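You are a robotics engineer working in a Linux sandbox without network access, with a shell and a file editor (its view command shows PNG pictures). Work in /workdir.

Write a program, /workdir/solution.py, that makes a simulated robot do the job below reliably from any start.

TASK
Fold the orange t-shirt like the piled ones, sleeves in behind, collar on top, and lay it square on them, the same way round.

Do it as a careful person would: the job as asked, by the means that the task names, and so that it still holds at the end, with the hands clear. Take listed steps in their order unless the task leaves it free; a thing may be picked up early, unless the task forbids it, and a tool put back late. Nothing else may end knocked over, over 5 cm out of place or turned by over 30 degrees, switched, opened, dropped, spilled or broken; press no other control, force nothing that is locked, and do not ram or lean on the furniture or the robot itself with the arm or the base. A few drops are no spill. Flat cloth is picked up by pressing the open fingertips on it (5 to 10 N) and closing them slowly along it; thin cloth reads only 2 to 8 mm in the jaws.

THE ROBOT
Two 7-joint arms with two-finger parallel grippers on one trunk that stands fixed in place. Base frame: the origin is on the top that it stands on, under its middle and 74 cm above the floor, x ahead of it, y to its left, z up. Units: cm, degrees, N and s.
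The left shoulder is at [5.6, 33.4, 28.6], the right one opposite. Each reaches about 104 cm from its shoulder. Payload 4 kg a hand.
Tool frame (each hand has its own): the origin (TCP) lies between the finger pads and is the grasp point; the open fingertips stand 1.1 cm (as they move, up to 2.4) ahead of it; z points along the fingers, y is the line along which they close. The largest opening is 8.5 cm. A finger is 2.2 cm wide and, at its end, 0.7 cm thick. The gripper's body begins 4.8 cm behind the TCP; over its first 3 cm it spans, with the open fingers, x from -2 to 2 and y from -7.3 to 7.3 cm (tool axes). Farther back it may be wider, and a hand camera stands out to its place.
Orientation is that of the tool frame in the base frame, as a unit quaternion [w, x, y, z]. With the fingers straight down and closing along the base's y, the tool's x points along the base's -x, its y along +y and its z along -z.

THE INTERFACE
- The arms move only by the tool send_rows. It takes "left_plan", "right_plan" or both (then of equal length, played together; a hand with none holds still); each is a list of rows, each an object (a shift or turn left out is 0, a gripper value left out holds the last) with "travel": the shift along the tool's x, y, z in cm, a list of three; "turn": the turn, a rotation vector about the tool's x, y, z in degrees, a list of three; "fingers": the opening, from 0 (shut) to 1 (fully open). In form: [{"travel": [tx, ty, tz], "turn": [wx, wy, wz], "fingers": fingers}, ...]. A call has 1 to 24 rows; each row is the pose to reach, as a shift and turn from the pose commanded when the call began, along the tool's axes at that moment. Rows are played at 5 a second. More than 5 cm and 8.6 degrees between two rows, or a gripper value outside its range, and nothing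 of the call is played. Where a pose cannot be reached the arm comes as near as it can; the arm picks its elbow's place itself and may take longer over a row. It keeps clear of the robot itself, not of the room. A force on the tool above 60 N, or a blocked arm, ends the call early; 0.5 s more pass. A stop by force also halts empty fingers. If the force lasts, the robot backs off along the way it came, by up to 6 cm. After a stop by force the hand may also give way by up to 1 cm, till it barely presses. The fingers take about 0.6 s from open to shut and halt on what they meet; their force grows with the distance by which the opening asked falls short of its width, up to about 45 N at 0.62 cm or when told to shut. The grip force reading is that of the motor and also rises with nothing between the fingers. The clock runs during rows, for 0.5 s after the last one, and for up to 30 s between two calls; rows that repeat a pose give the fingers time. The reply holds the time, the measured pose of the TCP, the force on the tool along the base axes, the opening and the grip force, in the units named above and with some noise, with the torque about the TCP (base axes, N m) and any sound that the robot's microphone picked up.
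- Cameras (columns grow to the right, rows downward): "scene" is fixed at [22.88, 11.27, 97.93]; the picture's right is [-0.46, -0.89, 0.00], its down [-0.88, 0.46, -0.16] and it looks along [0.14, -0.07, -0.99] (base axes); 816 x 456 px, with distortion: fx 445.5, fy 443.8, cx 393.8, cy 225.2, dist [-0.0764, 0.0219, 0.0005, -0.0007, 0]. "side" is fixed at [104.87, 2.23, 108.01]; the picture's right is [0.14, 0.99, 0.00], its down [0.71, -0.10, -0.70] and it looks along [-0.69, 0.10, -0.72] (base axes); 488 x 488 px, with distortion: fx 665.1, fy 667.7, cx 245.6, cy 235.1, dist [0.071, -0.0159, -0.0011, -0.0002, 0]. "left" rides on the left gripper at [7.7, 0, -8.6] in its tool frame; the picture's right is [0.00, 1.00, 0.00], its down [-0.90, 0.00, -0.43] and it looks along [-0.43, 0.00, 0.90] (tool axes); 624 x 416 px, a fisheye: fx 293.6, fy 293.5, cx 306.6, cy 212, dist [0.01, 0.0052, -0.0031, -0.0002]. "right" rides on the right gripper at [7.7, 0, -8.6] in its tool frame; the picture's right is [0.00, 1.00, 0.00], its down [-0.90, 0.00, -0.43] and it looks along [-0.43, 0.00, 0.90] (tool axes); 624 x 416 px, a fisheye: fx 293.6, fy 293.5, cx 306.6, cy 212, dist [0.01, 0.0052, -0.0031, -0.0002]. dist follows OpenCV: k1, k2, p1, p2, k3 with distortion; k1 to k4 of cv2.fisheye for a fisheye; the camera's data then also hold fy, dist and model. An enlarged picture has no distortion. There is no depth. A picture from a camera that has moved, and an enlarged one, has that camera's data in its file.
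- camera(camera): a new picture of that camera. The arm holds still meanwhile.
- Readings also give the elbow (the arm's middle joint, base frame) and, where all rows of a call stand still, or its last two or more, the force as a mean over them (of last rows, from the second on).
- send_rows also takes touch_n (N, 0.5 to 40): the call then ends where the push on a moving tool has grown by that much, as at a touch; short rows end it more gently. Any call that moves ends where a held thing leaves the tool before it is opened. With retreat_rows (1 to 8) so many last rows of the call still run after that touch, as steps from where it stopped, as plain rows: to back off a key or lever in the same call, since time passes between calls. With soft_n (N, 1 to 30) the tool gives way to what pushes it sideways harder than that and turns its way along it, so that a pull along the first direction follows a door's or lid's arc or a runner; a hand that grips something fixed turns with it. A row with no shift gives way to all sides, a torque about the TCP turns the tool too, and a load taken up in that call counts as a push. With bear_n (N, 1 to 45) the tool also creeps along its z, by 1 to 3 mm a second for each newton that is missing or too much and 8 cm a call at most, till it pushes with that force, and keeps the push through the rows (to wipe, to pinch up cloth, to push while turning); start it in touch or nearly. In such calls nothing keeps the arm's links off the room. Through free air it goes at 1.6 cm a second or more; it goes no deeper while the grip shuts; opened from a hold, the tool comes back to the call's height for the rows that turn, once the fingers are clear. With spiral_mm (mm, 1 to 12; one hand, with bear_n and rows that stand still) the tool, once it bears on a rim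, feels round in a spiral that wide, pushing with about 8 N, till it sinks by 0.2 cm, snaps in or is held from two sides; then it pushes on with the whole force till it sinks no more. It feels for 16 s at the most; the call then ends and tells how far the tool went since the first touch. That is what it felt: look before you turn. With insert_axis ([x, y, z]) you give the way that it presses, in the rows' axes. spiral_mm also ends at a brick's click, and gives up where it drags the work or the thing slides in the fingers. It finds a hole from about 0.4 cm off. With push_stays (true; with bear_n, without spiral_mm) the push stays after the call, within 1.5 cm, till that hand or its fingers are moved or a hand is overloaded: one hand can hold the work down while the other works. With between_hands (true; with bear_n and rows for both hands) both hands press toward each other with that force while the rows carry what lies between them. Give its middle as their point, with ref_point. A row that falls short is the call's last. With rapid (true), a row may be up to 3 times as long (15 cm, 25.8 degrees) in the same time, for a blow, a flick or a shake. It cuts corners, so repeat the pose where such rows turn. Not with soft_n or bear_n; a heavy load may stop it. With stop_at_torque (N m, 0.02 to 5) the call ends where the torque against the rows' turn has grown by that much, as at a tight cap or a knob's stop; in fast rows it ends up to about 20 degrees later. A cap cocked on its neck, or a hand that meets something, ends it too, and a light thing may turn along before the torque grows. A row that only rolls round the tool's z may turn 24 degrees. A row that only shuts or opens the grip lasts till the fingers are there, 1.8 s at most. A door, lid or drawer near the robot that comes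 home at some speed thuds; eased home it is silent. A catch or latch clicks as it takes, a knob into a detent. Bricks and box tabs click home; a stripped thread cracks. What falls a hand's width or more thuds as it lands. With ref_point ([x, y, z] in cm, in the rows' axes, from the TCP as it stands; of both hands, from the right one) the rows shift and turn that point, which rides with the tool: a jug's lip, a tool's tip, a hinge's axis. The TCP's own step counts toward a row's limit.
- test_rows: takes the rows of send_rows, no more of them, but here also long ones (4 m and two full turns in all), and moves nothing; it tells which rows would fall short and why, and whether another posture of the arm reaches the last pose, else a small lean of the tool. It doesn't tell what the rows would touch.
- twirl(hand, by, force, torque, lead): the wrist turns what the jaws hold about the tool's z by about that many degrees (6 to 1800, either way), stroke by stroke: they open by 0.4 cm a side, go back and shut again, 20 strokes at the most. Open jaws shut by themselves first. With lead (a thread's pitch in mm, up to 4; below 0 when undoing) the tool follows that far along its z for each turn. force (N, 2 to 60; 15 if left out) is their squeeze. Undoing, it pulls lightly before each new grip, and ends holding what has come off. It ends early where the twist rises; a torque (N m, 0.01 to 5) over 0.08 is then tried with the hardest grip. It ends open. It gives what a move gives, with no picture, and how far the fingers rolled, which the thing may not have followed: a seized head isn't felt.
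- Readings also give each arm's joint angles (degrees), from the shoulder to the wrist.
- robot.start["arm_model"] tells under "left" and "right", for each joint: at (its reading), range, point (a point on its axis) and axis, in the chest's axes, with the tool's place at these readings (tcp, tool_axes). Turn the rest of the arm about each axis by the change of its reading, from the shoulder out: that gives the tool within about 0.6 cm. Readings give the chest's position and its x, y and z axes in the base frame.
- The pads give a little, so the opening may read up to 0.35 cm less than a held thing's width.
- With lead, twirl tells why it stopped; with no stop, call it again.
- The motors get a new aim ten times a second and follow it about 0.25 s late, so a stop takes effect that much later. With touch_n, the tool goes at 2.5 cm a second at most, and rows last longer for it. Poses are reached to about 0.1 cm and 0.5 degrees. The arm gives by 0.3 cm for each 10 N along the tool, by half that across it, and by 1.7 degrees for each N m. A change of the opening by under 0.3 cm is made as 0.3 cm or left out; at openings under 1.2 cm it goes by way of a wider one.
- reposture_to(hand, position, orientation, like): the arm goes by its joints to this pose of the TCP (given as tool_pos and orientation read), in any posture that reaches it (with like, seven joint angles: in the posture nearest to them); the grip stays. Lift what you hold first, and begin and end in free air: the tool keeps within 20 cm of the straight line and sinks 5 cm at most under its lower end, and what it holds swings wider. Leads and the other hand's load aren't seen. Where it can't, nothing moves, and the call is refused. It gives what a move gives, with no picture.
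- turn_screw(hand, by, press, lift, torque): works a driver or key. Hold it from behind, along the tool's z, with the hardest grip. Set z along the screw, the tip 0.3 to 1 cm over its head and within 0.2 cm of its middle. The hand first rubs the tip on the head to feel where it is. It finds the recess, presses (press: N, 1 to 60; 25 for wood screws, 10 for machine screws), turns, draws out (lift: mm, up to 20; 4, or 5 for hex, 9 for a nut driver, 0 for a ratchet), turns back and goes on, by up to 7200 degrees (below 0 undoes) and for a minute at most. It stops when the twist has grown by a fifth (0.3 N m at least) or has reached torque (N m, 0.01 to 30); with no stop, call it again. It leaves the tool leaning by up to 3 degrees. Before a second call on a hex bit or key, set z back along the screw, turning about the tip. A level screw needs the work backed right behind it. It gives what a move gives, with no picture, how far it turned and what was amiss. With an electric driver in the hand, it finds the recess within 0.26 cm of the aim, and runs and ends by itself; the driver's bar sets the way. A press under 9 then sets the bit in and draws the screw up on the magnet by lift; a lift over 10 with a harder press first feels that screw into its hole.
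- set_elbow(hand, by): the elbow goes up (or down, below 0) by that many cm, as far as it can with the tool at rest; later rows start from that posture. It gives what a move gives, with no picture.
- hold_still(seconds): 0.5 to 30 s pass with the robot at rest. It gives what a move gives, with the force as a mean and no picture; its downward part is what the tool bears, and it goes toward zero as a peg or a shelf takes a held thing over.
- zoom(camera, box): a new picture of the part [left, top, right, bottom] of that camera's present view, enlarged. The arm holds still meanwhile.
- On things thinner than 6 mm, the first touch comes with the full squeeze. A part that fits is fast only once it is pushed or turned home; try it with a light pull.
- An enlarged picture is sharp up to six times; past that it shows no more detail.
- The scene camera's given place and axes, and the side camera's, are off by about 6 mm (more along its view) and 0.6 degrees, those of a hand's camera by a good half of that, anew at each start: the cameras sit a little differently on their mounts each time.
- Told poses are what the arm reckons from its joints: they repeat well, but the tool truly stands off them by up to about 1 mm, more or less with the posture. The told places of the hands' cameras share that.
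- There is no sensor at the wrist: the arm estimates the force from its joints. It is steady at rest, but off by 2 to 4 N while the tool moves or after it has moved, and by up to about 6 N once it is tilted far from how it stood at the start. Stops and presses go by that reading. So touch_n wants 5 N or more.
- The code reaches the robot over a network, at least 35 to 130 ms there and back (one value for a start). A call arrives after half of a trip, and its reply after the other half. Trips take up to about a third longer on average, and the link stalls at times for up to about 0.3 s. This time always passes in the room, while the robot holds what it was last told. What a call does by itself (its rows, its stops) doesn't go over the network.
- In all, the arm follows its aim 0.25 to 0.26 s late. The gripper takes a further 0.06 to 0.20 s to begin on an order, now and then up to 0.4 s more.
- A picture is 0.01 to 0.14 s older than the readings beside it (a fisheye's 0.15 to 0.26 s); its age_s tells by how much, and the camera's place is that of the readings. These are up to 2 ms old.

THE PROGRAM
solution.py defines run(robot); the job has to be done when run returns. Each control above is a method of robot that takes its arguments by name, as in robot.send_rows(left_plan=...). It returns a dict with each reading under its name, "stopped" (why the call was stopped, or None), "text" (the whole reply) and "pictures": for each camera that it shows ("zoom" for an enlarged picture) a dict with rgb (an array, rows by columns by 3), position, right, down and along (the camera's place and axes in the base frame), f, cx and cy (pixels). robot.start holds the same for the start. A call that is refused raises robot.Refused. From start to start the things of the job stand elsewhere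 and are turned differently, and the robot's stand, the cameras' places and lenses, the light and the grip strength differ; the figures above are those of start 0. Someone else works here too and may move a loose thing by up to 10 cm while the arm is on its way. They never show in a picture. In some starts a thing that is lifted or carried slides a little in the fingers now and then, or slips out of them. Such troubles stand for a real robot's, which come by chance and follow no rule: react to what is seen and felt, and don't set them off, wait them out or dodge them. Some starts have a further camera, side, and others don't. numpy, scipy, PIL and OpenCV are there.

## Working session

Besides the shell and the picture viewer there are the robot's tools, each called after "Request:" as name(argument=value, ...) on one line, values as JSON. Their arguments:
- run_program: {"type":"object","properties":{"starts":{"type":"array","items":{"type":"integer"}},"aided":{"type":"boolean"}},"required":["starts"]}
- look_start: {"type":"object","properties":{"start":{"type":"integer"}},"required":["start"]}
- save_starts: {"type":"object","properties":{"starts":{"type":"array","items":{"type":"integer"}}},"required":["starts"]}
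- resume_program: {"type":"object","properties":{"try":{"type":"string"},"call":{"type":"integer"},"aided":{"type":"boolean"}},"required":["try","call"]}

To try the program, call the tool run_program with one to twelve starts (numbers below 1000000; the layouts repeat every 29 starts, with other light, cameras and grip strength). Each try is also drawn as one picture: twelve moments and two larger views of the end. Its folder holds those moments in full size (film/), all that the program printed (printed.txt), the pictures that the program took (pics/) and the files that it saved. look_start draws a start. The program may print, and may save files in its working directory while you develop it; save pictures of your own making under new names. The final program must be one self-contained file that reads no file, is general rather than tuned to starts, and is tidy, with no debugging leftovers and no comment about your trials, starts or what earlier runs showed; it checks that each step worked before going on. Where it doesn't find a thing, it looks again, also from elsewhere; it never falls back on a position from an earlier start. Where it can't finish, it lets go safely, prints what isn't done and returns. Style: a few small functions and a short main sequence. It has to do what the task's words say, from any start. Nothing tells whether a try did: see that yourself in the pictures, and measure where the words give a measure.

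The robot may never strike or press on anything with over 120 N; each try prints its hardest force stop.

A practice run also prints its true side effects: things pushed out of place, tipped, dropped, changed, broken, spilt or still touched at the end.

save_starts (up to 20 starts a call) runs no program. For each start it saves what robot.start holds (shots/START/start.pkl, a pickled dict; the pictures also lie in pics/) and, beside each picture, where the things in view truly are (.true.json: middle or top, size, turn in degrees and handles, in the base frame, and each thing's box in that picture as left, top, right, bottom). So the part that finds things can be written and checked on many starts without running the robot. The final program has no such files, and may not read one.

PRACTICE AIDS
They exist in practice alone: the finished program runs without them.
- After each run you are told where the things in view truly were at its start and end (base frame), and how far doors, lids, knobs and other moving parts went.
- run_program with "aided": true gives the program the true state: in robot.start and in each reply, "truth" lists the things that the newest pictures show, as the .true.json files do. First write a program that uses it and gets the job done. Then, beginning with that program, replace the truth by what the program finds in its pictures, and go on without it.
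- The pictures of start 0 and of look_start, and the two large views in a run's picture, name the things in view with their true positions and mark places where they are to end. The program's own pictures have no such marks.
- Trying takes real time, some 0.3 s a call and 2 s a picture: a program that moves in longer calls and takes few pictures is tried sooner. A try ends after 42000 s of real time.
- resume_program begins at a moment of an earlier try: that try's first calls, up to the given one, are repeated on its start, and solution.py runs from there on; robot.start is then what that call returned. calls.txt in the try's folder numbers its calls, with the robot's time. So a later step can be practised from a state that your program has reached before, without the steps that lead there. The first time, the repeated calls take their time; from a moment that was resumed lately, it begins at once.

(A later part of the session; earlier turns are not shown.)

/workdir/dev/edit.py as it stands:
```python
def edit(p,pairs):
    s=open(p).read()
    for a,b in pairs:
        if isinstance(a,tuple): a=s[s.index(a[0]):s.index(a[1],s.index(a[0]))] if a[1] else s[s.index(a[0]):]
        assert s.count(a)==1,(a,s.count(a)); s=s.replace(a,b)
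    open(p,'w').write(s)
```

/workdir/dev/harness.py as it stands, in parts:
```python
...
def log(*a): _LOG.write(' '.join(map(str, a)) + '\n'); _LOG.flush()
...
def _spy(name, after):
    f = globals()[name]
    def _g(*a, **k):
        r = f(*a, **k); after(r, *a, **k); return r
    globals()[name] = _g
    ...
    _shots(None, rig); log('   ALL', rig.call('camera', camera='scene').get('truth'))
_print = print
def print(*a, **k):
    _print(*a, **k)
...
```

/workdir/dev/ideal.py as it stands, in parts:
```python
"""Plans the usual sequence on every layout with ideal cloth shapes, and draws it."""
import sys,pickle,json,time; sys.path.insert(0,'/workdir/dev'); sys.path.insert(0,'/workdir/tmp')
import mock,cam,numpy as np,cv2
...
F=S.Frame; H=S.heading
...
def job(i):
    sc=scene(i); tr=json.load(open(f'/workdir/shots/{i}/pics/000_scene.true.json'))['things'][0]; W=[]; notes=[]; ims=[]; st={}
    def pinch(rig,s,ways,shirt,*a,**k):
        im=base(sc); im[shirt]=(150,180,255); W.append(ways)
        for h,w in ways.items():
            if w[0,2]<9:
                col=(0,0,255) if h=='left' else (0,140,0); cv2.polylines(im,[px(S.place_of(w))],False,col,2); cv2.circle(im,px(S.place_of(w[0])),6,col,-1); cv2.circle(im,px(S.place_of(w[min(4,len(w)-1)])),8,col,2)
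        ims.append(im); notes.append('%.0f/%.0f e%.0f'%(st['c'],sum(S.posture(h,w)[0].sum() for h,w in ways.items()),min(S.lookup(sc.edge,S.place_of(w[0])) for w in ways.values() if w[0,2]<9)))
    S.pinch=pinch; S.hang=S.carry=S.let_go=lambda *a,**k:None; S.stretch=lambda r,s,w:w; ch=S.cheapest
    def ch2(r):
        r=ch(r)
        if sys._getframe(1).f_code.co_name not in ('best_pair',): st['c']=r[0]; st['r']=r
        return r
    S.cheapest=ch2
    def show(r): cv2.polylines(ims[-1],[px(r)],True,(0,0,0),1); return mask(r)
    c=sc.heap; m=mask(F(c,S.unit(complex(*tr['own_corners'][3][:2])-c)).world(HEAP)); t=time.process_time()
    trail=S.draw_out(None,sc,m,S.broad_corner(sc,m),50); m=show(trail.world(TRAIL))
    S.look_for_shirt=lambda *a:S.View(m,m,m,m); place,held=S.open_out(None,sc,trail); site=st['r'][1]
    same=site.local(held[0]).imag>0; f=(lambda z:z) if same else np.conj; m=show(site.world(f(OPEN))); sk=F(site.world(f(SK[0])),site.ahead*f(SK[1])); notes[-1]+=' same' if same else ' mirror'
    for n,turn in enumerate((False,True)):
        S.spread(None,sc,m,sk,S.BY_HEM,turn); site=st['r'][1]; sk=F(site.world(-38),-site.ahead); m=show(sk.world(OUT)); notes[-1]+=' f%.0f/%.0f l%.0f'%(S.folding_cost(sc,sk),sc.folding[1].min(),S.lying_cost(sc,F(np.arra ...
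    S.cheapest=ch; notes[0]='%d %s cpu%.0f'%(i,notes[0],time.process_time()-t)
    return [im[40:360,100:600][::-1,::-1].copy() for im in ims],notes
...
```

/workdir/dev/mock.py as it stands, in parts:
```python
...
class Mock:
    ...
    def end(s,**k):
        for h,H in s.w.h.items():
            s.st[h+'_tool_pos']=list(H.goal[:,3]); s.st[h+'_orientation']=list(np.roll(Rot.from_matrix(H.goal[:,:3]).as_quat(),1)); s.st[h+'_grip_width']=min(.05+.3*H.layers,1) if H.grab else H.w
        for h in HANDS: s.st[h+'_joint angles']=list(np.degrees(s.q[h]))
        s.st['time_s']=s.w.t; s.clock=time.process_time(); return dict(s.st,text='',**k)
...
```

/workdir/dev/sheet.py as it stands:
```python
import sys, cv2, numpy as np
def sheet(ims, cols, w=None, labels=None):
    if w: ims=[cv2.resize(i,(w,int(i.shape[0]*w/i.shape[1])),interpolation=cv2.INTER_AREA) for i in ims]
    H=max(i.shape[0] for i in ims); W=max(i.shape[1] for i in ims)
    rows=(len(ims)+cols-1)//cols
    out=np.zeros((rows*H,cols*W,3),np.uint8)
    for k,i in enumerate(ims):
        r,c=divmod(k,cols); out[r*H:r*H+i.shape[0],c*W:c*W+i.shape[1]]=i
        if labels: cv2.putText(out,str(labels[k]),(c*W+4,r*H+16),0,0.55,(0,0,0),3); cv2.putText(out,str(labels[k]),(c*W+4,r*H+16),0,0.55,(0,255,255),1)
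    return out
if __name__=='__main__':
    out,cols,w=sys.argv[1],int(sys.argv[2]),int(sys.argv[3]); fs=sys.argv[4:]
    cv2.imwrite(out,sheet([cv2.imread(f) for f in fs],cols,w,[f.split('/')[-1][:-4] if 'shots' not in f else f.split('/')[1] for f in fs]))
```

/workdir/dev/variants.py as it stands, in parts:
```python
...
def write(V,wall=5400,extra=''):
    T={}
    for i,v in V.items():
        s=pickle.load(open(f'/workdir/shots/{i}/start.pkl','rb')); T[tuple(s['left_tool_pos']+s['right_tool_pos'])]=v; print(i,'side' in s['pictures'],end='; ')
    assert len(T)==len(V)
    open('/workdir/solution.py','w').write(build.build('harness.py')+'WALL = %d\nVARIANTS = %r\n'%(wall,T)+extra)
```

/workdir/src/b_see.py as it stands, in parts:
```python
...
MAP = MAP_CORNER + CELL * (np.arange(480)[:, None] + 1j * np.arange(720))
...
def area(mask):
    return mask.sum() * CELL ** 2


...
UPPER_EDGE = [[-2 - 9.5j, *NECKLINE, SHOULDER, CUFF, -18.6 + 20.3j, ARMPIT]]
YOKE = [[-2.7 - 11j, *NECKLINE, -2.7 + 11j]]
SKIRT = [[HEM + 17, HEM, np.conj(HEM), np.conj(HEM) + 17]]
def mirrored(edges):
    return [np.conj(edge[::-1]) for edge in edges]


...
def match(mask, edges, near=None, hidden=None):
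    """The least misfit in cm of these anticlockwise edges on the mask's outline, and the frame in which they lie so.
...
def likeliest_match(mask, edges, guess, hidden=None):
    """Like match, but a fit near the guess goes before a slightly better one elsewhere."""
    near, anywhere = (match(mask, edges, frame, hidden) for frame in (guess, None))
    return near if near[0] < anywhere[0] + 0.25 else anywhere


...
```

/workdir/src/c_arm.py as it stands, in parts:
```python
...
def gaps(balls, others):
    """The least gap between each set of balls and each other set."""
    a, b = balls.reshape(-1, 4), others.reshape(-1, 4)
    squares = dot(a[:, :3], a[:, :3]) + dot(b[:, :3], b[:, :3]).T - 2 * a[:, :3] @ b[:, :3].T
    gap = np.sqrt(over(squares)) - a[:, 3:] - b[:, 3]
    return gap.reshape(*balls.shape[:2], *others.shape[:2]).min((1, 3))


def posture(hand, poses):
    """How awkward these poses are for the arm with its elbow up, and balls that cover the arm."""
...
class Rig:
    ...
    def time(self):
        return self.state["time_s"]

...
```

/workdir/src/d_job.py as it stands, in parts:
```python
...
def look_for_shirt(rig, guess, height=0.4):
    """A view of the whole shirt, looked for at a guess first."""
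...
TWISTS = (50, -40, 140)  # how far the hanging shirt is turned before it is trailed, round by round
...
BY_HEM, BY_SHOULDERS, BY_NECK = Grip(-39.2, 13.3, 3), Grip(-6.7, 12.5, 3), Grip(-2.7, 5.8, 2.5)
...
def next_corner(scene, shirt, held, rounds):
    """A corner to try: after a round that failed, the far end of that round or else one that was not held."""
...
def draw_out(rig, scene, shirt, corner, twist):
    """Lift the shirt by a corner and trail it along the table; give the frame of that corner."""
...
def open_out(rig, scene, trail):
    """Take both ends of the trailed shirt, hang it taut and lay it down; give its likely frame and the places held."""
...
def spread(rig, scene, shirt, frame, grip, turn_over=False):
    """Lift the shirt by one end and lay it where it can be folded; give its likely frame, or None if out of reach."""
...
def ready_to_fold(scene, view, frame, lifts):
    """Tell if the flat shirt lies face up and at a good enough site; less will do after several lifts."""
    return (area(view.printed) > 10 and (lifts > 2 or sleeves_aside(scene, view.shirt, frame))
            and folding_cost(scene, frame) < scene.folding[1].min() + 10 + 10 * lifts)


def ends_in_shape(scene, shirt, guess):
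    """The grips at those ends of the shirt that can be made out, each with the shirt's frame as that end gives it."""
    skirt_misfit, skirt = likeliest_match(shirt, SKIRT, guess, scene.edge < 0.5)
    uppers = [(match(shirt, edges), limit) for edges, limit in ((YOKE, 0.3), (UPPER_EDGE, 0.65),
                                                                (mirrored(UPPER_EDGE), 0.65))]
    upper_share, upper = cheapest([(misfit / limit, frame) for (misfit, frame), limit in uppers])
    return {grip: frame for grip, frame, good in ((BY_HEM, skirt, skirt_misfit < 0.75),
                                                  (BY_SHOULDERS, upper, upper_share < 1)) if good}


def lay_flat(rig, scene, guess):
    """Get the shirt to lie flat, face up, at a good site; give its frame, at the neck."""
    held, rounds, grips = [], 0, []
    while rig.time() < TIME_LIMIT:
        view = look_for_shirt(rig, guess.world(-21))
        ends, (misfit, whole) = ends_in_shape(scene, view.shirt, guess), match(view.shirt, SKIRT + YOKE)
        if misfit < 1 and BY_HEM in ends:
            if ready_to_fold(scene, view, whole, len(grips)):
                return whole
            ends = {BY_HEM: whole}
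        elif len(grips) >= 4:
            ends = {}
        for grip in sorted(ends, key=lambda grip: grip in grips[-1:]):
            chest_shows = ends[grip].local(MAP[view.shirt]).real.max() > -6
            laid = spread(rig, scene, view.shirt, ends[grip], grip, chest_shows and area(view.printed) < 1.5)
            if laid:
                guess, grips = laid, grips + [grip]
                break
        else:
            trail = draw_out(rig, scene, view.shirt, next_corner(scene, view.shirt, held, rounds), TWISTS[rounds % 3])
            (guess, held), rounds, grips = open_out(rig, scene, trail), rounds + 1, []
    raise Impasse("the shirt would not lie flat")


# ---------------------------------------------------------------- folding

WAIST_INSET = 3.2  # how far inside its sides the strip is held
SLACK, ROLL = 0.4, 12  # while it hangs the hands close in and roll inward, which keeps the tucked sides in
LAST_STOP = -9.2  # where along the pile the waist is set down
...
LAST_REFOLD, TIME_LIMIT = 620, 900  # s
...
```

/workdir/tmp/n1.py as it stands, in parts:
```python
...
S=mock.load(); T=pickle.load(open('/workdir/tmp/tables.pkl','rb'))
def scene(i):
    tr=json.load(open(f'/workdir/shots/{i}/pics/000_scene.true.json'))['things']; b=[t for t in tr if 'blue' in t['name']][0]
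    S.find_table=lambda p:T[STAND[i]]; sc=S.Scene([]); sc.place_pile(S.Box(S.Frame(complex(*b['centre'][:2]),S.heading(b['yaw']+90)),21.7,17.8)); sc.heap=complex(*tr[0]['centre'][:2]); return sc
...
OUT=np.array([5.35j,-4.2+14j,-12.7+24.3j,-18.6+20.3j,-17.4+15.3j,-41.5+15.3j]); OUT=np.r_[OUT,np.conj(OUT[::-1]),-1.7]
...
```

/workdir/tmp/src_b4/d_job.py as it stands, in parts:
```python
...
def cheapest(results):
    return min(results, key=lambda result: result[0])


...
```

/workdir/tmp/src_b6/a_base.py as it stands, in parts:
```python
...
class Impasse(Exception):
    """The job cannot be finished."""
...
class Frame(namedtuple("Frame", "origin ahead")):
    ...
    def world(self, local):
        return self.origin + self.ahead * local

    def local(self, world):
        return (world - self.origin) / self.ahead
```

```bash
cd /workdir; cat > tmp/e.py <<'EOF'
import sys; sys.path.insert(0,'/workdir/dev'); from edit import edit
edit('/workdir/src/d_job.py',[
(('def ends_in_shape(scene, shirt, guess):','# ---------------------------------------------------------------- folding'),
'''def ends_in_shape(scene, shirt, guess):
    """The grips at those ends of the shirt that can be made out, each with the frame which that end gives."""
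    skirt_misfit, skirt = likeliest_match(shirt, SKIRT, guess, scene.edge < 0.5)
    upper_misfit, upper = match(shirt, YOKE, guess)
    if upper_misfit > 0.35 or abs(upper.origin - guess.origin) > 6:
        upper_misfit, upper = cheapest([match(shirt, edges) for edges in (UPPER_EDGE, mirrored(UPPER_EDGE))])
    return [(BY_HEM, skirt)] * int(skirt_misfit < 0.74) + [(BY_SHOULDERS, upper)] * int(upper_misfit < 0.65)


def spread_by_any(rig, scene, view, ends):
    """Spread the shirt by the first end in reach, turning it over if it lies face down; give the grip and its frame."""
    for grip, frame in ends:
        face_down = area(view.printed) < 1.5 and frame.local(MAP[view.shirt]).real.max() > -6
        laid = spread(rig, scene, view.shirt, frame, grip, face_down)
        if laid:
            return grip, laid
    return None, None


def lay_flat(rig, scene, guess):
    """Get the shirt to lie flat, face up, at a good site; give its frame, at the neck."""
    held, rounds, lifts, grip = [], 0, 0, None
    while rig.time() < TIME_LIMIT:
        view = look_for_shirt(rig, guess.world(-21))
        ends = sorted(ends_in_shape(scene, view.shirt, guess), key=lambda end: end[0] == grip)
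        misfit, whole = match(view.shirt, SKIRT + YOKE)
        flat = misfit < 1 and BY_HEM in dict(ends)
        if flat and ready_to_fold(scene, view, whole, lifts):
            return whole
        ends = [(BY_HEM, whole), (BY_SHOULDERS, whole)] if flat else ends if lifts < 4 else []
        (grip, guess), lifts = spread_by_any(rig, scene, view, ends), lifts + 1
        if not grip:
            trail = draw_out(rig, scene, view.shirt, next_corner(scene, view.shirt, held, rounds), TWISTS[rounds % 3])
            (guess, held), rounds, lifts = open_out(rig, scene, trail), rounds + 1, 0
    raise Impasse("the shirt would not lie flat")


'''),
])
edit('/workdir/dev/ideal.py',[
("S.spread(None,sc,m,sk,S.BY_HEM,turn); site=st['r'][1]; sk=F(site.world(-38),-site.ahead); m=show(sk.world(OUT))","sk=S.spread(None,sc,m,sk,S.BY_HEM,turn); m=show(sk.world(OUT))"),
("notes.append('%.0f/%.0f e%.0f'%(st['c'],sum(S.posture(h,w)[0].sum() for h,w in ways.items()),","notes.append('%.0f/%.0f g%.0f e%.0f'%(st['c'],max(S.posture(h,w)[0].max() for h,w in ways.items()),S.gaps(*(S.posture(h,w)[1] for h,w in ways.items())).diagonal().min(),"),
])
EOF
python3 tmp/e.py; time python3 dev/ideal.py 2 4 5 6 15 18 20 21 22 23 25 26 27 9 12
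```

```text
real	0m55.601s
user	1m43.613s
sys	0m0.540s
```

View /workdir/tmp/a.png

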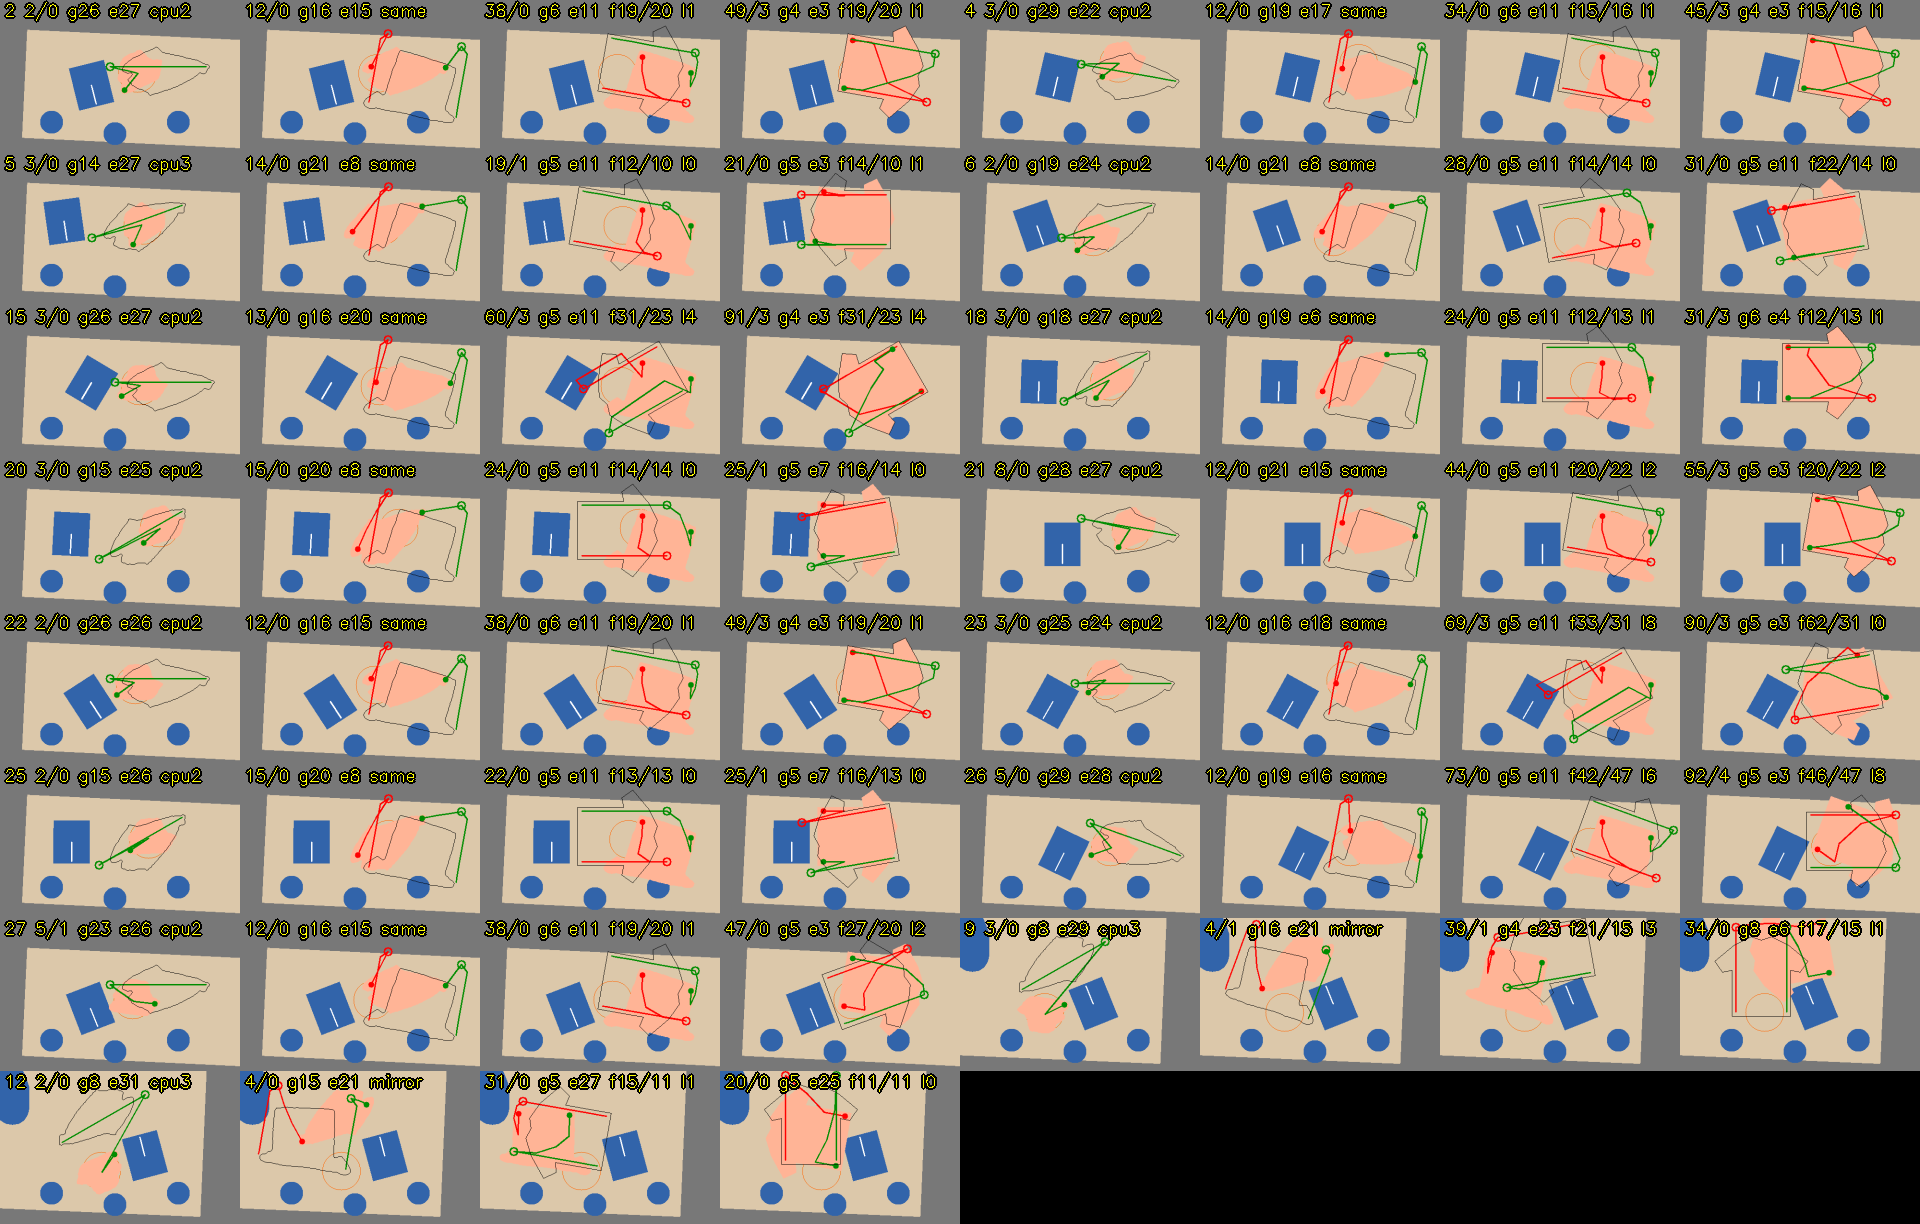

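```bash
cd /workdir; time python3 dev/ideal.py 0 1 3 7 8 10 11 13 14 16 17 19 24 28
```

```text
real	0m47.542s
user	1m31.231s
sys	0m0.446s
```

View /workdir/tmp/a.png

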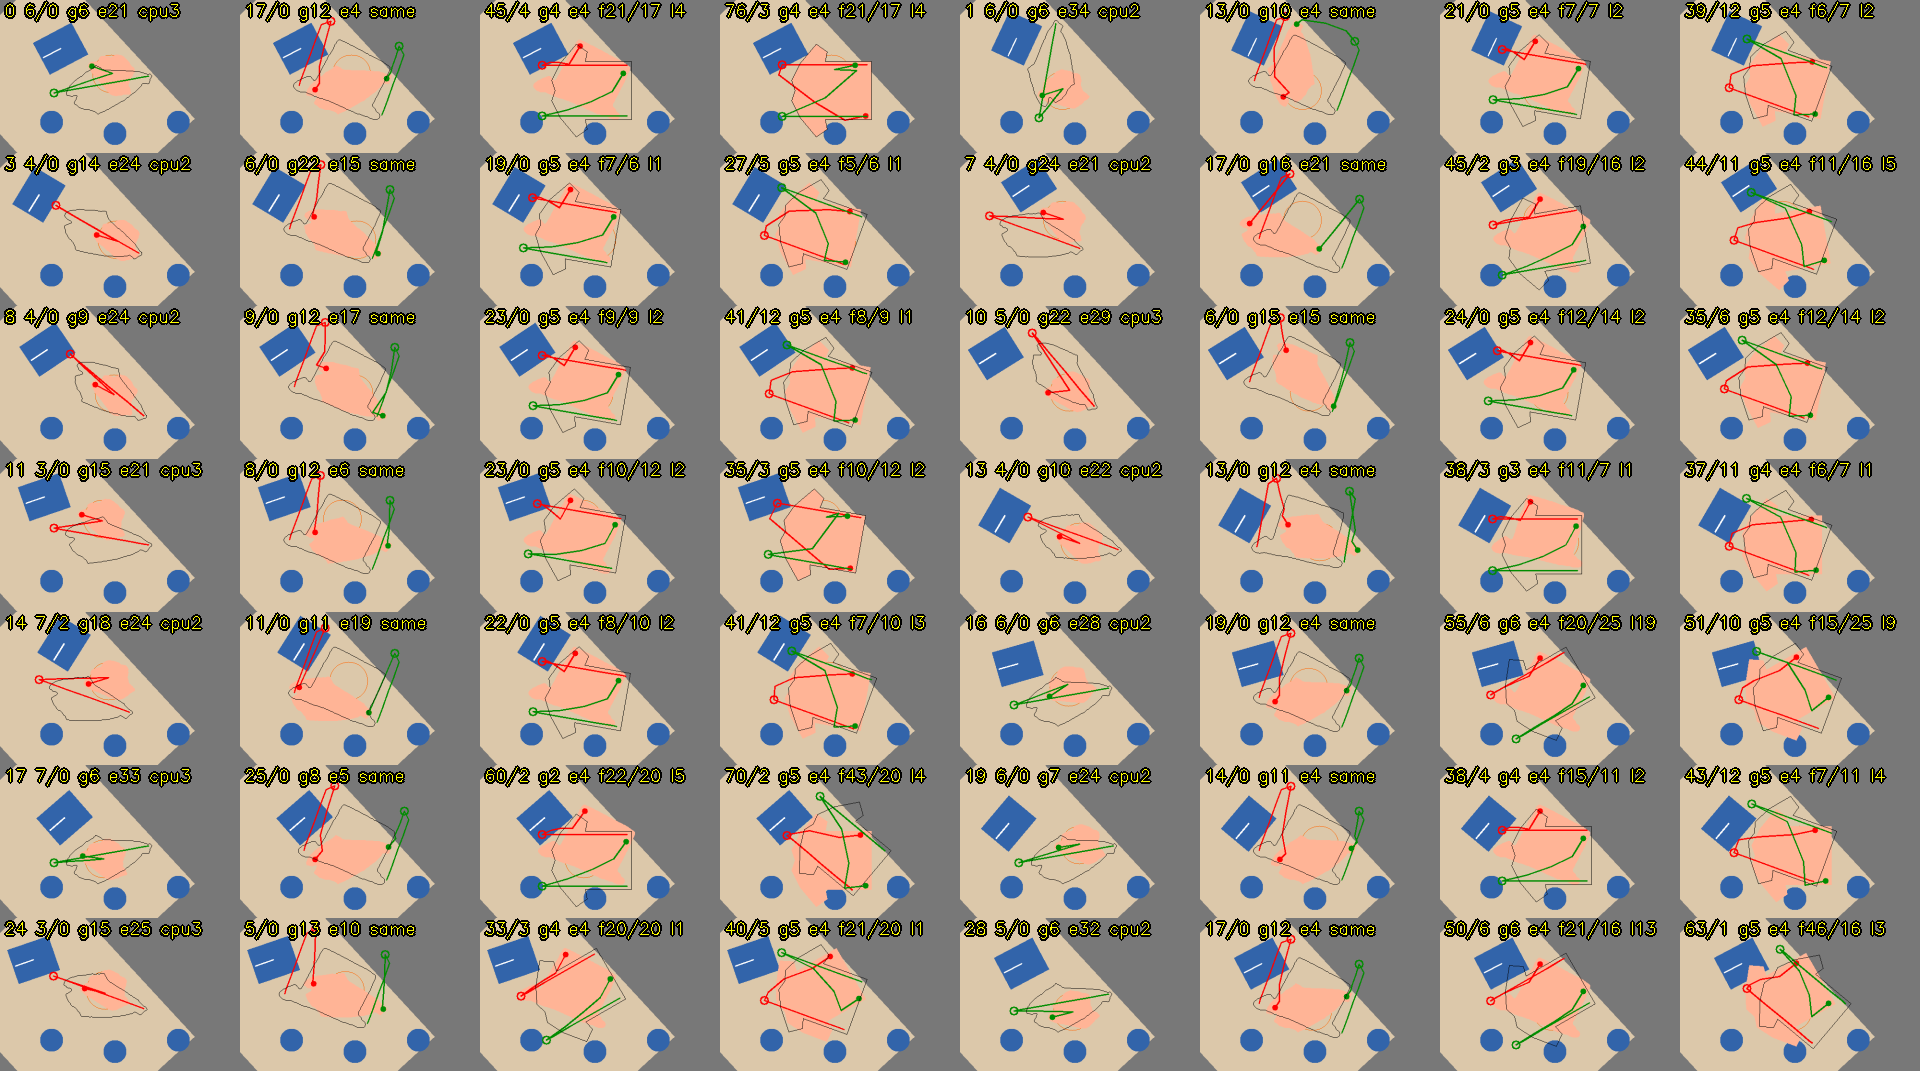

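```bash
cd /workdir; cat dev/variants.py; cat dev/build.py; cat > tmp/e.py <<'EOF'
import sys; sys.path.insert(0,'/workdir/dev'); from edit import edit
edit('/workdir/dev/harness.py',[
('''_print = print
''','''_inspect = inspect
FORCE = 0
def inspect(*a):
    global FORCE
    view, flaw, gravity = _inspect(*a); FORCE -= 1
    return view, flaw, (gravity if FORCE < 0 else 2)
_spy('is_safe', lambda r, *a: r or log('   PRINT unsafe'))
_print = print
'''),])
EOF
python3 tmp/e.py; timeout 560 python3 dev/mock.py 15 8 TMAX=420 "extra=('harness.py',)" FORCE=1 2>&1 | cut -c1-900
```

```text
import sys,pickle; sys.path.insert(0,'/workdir/dev'); import build
def write(V,wall=5400,extra=''):
    T={}
    for i,v in V.items():
        s=pickle.load(open(f'/workdir/shots/{i}/start.pkl','rb')); T[tuple(s['left_tool_pos']+s['right_tool_pos'])]=v; print(i,'side' in s['pictures'],end='; ')
    assert len(T)==len(V)
    open('/workdir/solution.py','w').write(build.build('harness.py')+'WALL = %d\nVARIANTS = %r\n'%(wall,T)+extra)
import sys
src=''.join(open('/workdir/src/'+f).read() for f in ('a_base.py','b_see.py','c_arm.py','d_job.py'))
def build(*extra): return src+''.join('\n\n'+open('/workdir/dev/'+e).read() for e in extra)
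if __name__=='__main__': open('/workdir/solution.py','w').write(build(*sys.argv[1:]))
8 A BAD z6.0 L23.9 W20.4 s2.5 e[-0.5,1.5,1.1,0.4] top0.90 t422 act245 cpu20 wall106 |draw_o 6/1 |open_o 8/0 |spread 23/0 |spread 43/19 ~lunwi-39 ~runwi-39 |draw_o 6/1 |open_o 9/0 |draw_o 7/2 |open_o 9/0 |draw_o 4/1 ~lunwi63 |open_o 9/0 |spread 16/0 |spread 43/20 |spread 15/0 |tuck 4/0 |tuck 1/0 |pile_u 0/0 <TMAX> 
      s:_g/carry/_logge=12#65l[24,34,44,-20,-5,9]
15 B BAD z-3.7 L46.3 W47.5 s11.8 e[-8.0,31.4,45.1,-16.5] top0.46 t421 act200 cpu20 wall137 |draw_o 3/1 |open_o 13/1 |spread 61/7 ~runwi-80 |tuck 1/0 |tuck 0/0 |pile_u 1/2 ~lunwi-75 <Folding again: it is not square> |spread 48/0 |draw_o 11/1 ~lunwi-111 ~lunwi43 |open_o 13/0 |draw_o 13/2 |open_o 14/0 ~lunwi-58 ~lunwi42 |spread 74/1 ~lunwi-72 ~runwi-75 ~lunwi51 |spread 57/4 ~runwi-84 |tuck 1/0 <TMAX> 
      s:_g/carry/_logge=15#50r[21,-21,47,29,7,-2] l:_g/carry/_logge=0#50r6 e:look_a/travel/_logge=97#238r c:pinch/travel/_logge=0#96 m:pinch/travel/_logge=0#96 c:pile_u/pinch/_logge=0#99 m:pile_u/pinch/_logge=0#99 c:pinch/press_/_logge=0#102 m:pinch/press_/_logge=0#102 c:_g/carry/_logge=-1#103 m:_g/carry/_logge=-1#103 e:_g/carry/_logge=112#138l p:_g/carry/_logge=1#211r
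```

```bash
cd /workdir; cat > tmp/v.py <<'EOF'
import sys; sys.path.insert(0,'/workdir/dev'); from variants import write
write({},int(sys.argv[1]),''.join(a+'\n' for a in sys.argv[2:]))
EOF
python3 tmp/v.py 7300 "FORCE = 1"; tail -4 solution.py; rm -rf tmp/src_b7; cp -r src tmp/src_b7; awk 'length>120' src/*.py
```

```text
VARIANTS = {}
WALL = 7300
VARIANTS = {}
FORCE = 1
```

Request:
run_program(starts=[408,428,421,414,420,417], aided=true)

```text
start 408: the program ran to its end; ended at 486 s after 247 calls; force stops 0; side effects: lemon tee is still touched; picture: runs/019_start408/film.png
truly, at the start (base frame, cm): orange t-shirt middle [31.6, -11.7, 2.6], its own corners (two of the hem, then the upper outer ends) [[29.8, -11.4, 0.1], [34.1, -16.5, 0.1], [36.8, -19.7, 0.5], [23.9, -5.6, 0.1]], the middle of its top edge [33.6, -23.1, 0.1], 24% lying open; folded blue t-shirt middle [25.3, 12.2, 3.1], turned 104.0 degrees; folded green t-shirt middle [25.1, 12.4, 1.0], turned 101.0 degrees
truly, at the end (base frame, cm): orange t-shirt middle [21.0, -30.5, 0.7], its own corners (two of the hem, then the upper outer ends) [[18.2, -3.9, 0.8], [28.2, -28.6, 2.4], [8.0, -55.9, 0.5], [42.9, -23.0, 0.1]], the middle of its top edge [28.8, -45.0, 0.2], 63% lying open; folded blue t-shirt middle [25.3, 12.2, 3.1], turned 104.0 degrees; folded green t-shirt middle [25.1, 12.4, 1.0], turned 101.0 degrees; white laundry tub middle [-12.7, -67.1, 5.0], turned 95.0 degrees
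Setback: a hand was held up
Setback: the shirt is out of shape
wall

start 428: the program ran to its end; ended at 489 s after 253 calls; force stops 0; side effects: lemon tee is still touched; picture: runs/019_start428/film.png
truly, at the start (base frame, cm): orange t-shirt middle [31.7, -10.5, 2.6], its own corners (two of the hem, then the upper outer ends) [[30.2, -9.4, 0.1], [31.8, -15.9, 0.1], [32.9, -20.0, 0.5], [27.4, -1.6, 0.1]], the middle of its top edge [28.5, -21.6, 0.1], 23% lying open; folded blue t-shirt middle [23.0, 12.8, 3.1], turned 123.0 degrees
truly, at the end (base frame, cm): orange t-shirt middle [34.0, -23.8, 1.7], its own corners (two of the hem, then the upper outer ends) [[36.0, -48.8, 0.9], [35.1, -33.7, 0.1], [42.3, -9.2, 0.1], [33.7, -24.8, 0.1]], the middle of its top edge [30.7, -7.6, 1.3], 36% lying open
Setback: the fingers caught too little cloth
Setback: the shirt has slipped from the fingers
Folding again: its size is not that of the others
wall

start 421: the program ran to its end; ended at 493 s after 269 calls; force stops 0; side effects: lemon tee is still touched; picture: runs/019_start421/film.png
truly, at the start (base frame, cm): orange t-shirt middle [28.1, -13.1, 2.6], its own corners (two of the hem, then the upper outer ends) [[26.6, -11.9, 0.1], [28.3, -18.4, 0.1], [29.5, -22.5, 0.5], [23.7, -4.2, 0.1]], the middle of its top edge [25.1, -24.1, 0.1], 24% lying open; folded blue t-shirt middle [29.7, 12.2, 3.1], turned 59.0 degrees; folded green t-shirt middle [30.5, 12.4, 1.0], turned 56.0 degrees
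truly, at the end (base frame, cm): orange t-shirt middle [26.4, -22.5, 0.8], its own corners (two of the hem, then the upper outer ends) [[32.4, -43.5, 1.0], [41.2, -38.7, 0.2], [17.4, -14.5, 0.8], [25.5, -11.7, 0.1]], the middle of its top edge [18.7, -4.5, 0.2], 52% lying open; folded blue t-shirt middle [29.7, 12.2, 3.1], turned 59.0 degrees; folded green t-shirt middle [30.5, 12.4, 1.0], turned 56.0 degrees
Folding again: its front is not in the middle on top
Setback: the fingers caught too little cloth
wall

start 414: the program ran to its end; ended at 539 s after 290 calls; force stops 0; side effects: lemon tee is still touched; picture: runs/019_start414/film.png
truly, at the start (base frame, cm): orange t-shirt middle [24.1, 0.4, 2.6], its own corners (two of the hem, then the upper outer ends) [[24.1, 2.3, 0.1], [20.0, -3.0, 0.1], [17.5, -6.4, 0.5], [28.5, 9.3, 0.1]], the middle of its top edge [13.5, -3.9, 0.1], 24% lying open; folded blue t-shirt middle [47.0, 35.2, 3.1], turned 34.0 degrees; folded green t-shirt middle [48.1, 35.7, 1.0], turned 31.0 degrees
truly, at the end (base frame, cm): orange t-shirt middle [25.6, 4.9, 0.6], its own corners (two of the hem, then the upper outer ends) [[36.7, -14.6, 3.7], [8.7, -12.2, 0.8], [12.6, 14.7, 0.1], [45.5, 14.1, 1.2]], the middle of its top edge [27.6, 24.2, 0.2], 86% lying open
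Setback: the shirt has slipped from the fingers
Folding again: it is not square
Setback: the fingers caught too little cloth
wall

start 420: the program ran to its end; ended at 491 s after 270 calls; force stops 0; side effects: lemon tee is still touched; picture: runs/019_start420/film.png
truly, at the start (base frame, cm): orange t-shirt middle [33.7, 3.2, 2.6], its own corners (two of the hem, then the upper outer ends) [[32.7, 4.8, 0.1], [31.9, -1.8, 0.1], [31.5, -6.0, 0.5], [32.9, 13.0, 0.1]], the middle of its top edge [26.8, -6.0, 0.1], 24% lying open; folded blue t-shirt middle [53.3, 26.5, 3.1], turned 58.0 degrees; folded green t-shirt middle [53.3, 26.8, 1.0], turned 55.0 degrees
truly, at the end (base frame, cm): orange t-shirt middle [30.9, 17.7, 1.6], its own corners (two of the hem, then the upper outer ends) [[25.3, 24.9, 3.8], [36.4, 32.6, 0.2], [37.7, 37.2, 1.2], [23.3, -8.0, 0.7]], the middle of its top edge [24.7, 17.6, 1.4], 34% lying open; folded blue t-shirt middle [53.3, 26.6, 3.1], turned 58.0 degrees
Folding again: its size is not that of the others
Setback: the fingers caught too little cloth
Setback: the shirt has slipped from the fingers
wall

start 417: the program ran to its end; ended at 527 s after 287 calls; force stops 0; side effects: none; picture: runs/019_start417/film.png
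truly, at the start (base frame, cm): orange t-shirt middle [38.5, 6.5, 2.6], its own corners (two of the hem, then the upper outer ends) [[38.0, 8.3, 0.1], [35.2, 2.3, 0.1], [33.5, -1.6, 0.5], [40.8, 16.1, 0.1]], the middle of its top edge [29.1, -0.1, 0.1], 24% lying open; folded blue t-shirt middle [49.9, 36.8, 3.1], turned 19.0 degrees; folded green t-shirt middle [50.5, 36.4, 1.0], turned 17.0 degrees
truly, at the end (base frame, cm): orange t-shirt middle [29.7, 10.0, 0.6], its own corners (two of the hem, then the upper outer ends) [[30.2, 4.3, 0.2], [11.8, -10.9, 0.4], [44.5, -8.2, 0.2], [31.6, 36.8, 1.0]], the middle of its top edge [44.7, 17.9, 0.4], 67% lying open; folded blue t-shirt middle [49.9, 36.8, 3.1], turned 19.0 degrees; folded green t-shirt middle [50.5, 36.4, 1.0], turned 17.0 degrees
Folding again: its size is not that of the others
Setback: the fingers caught too little cloth
wall
```

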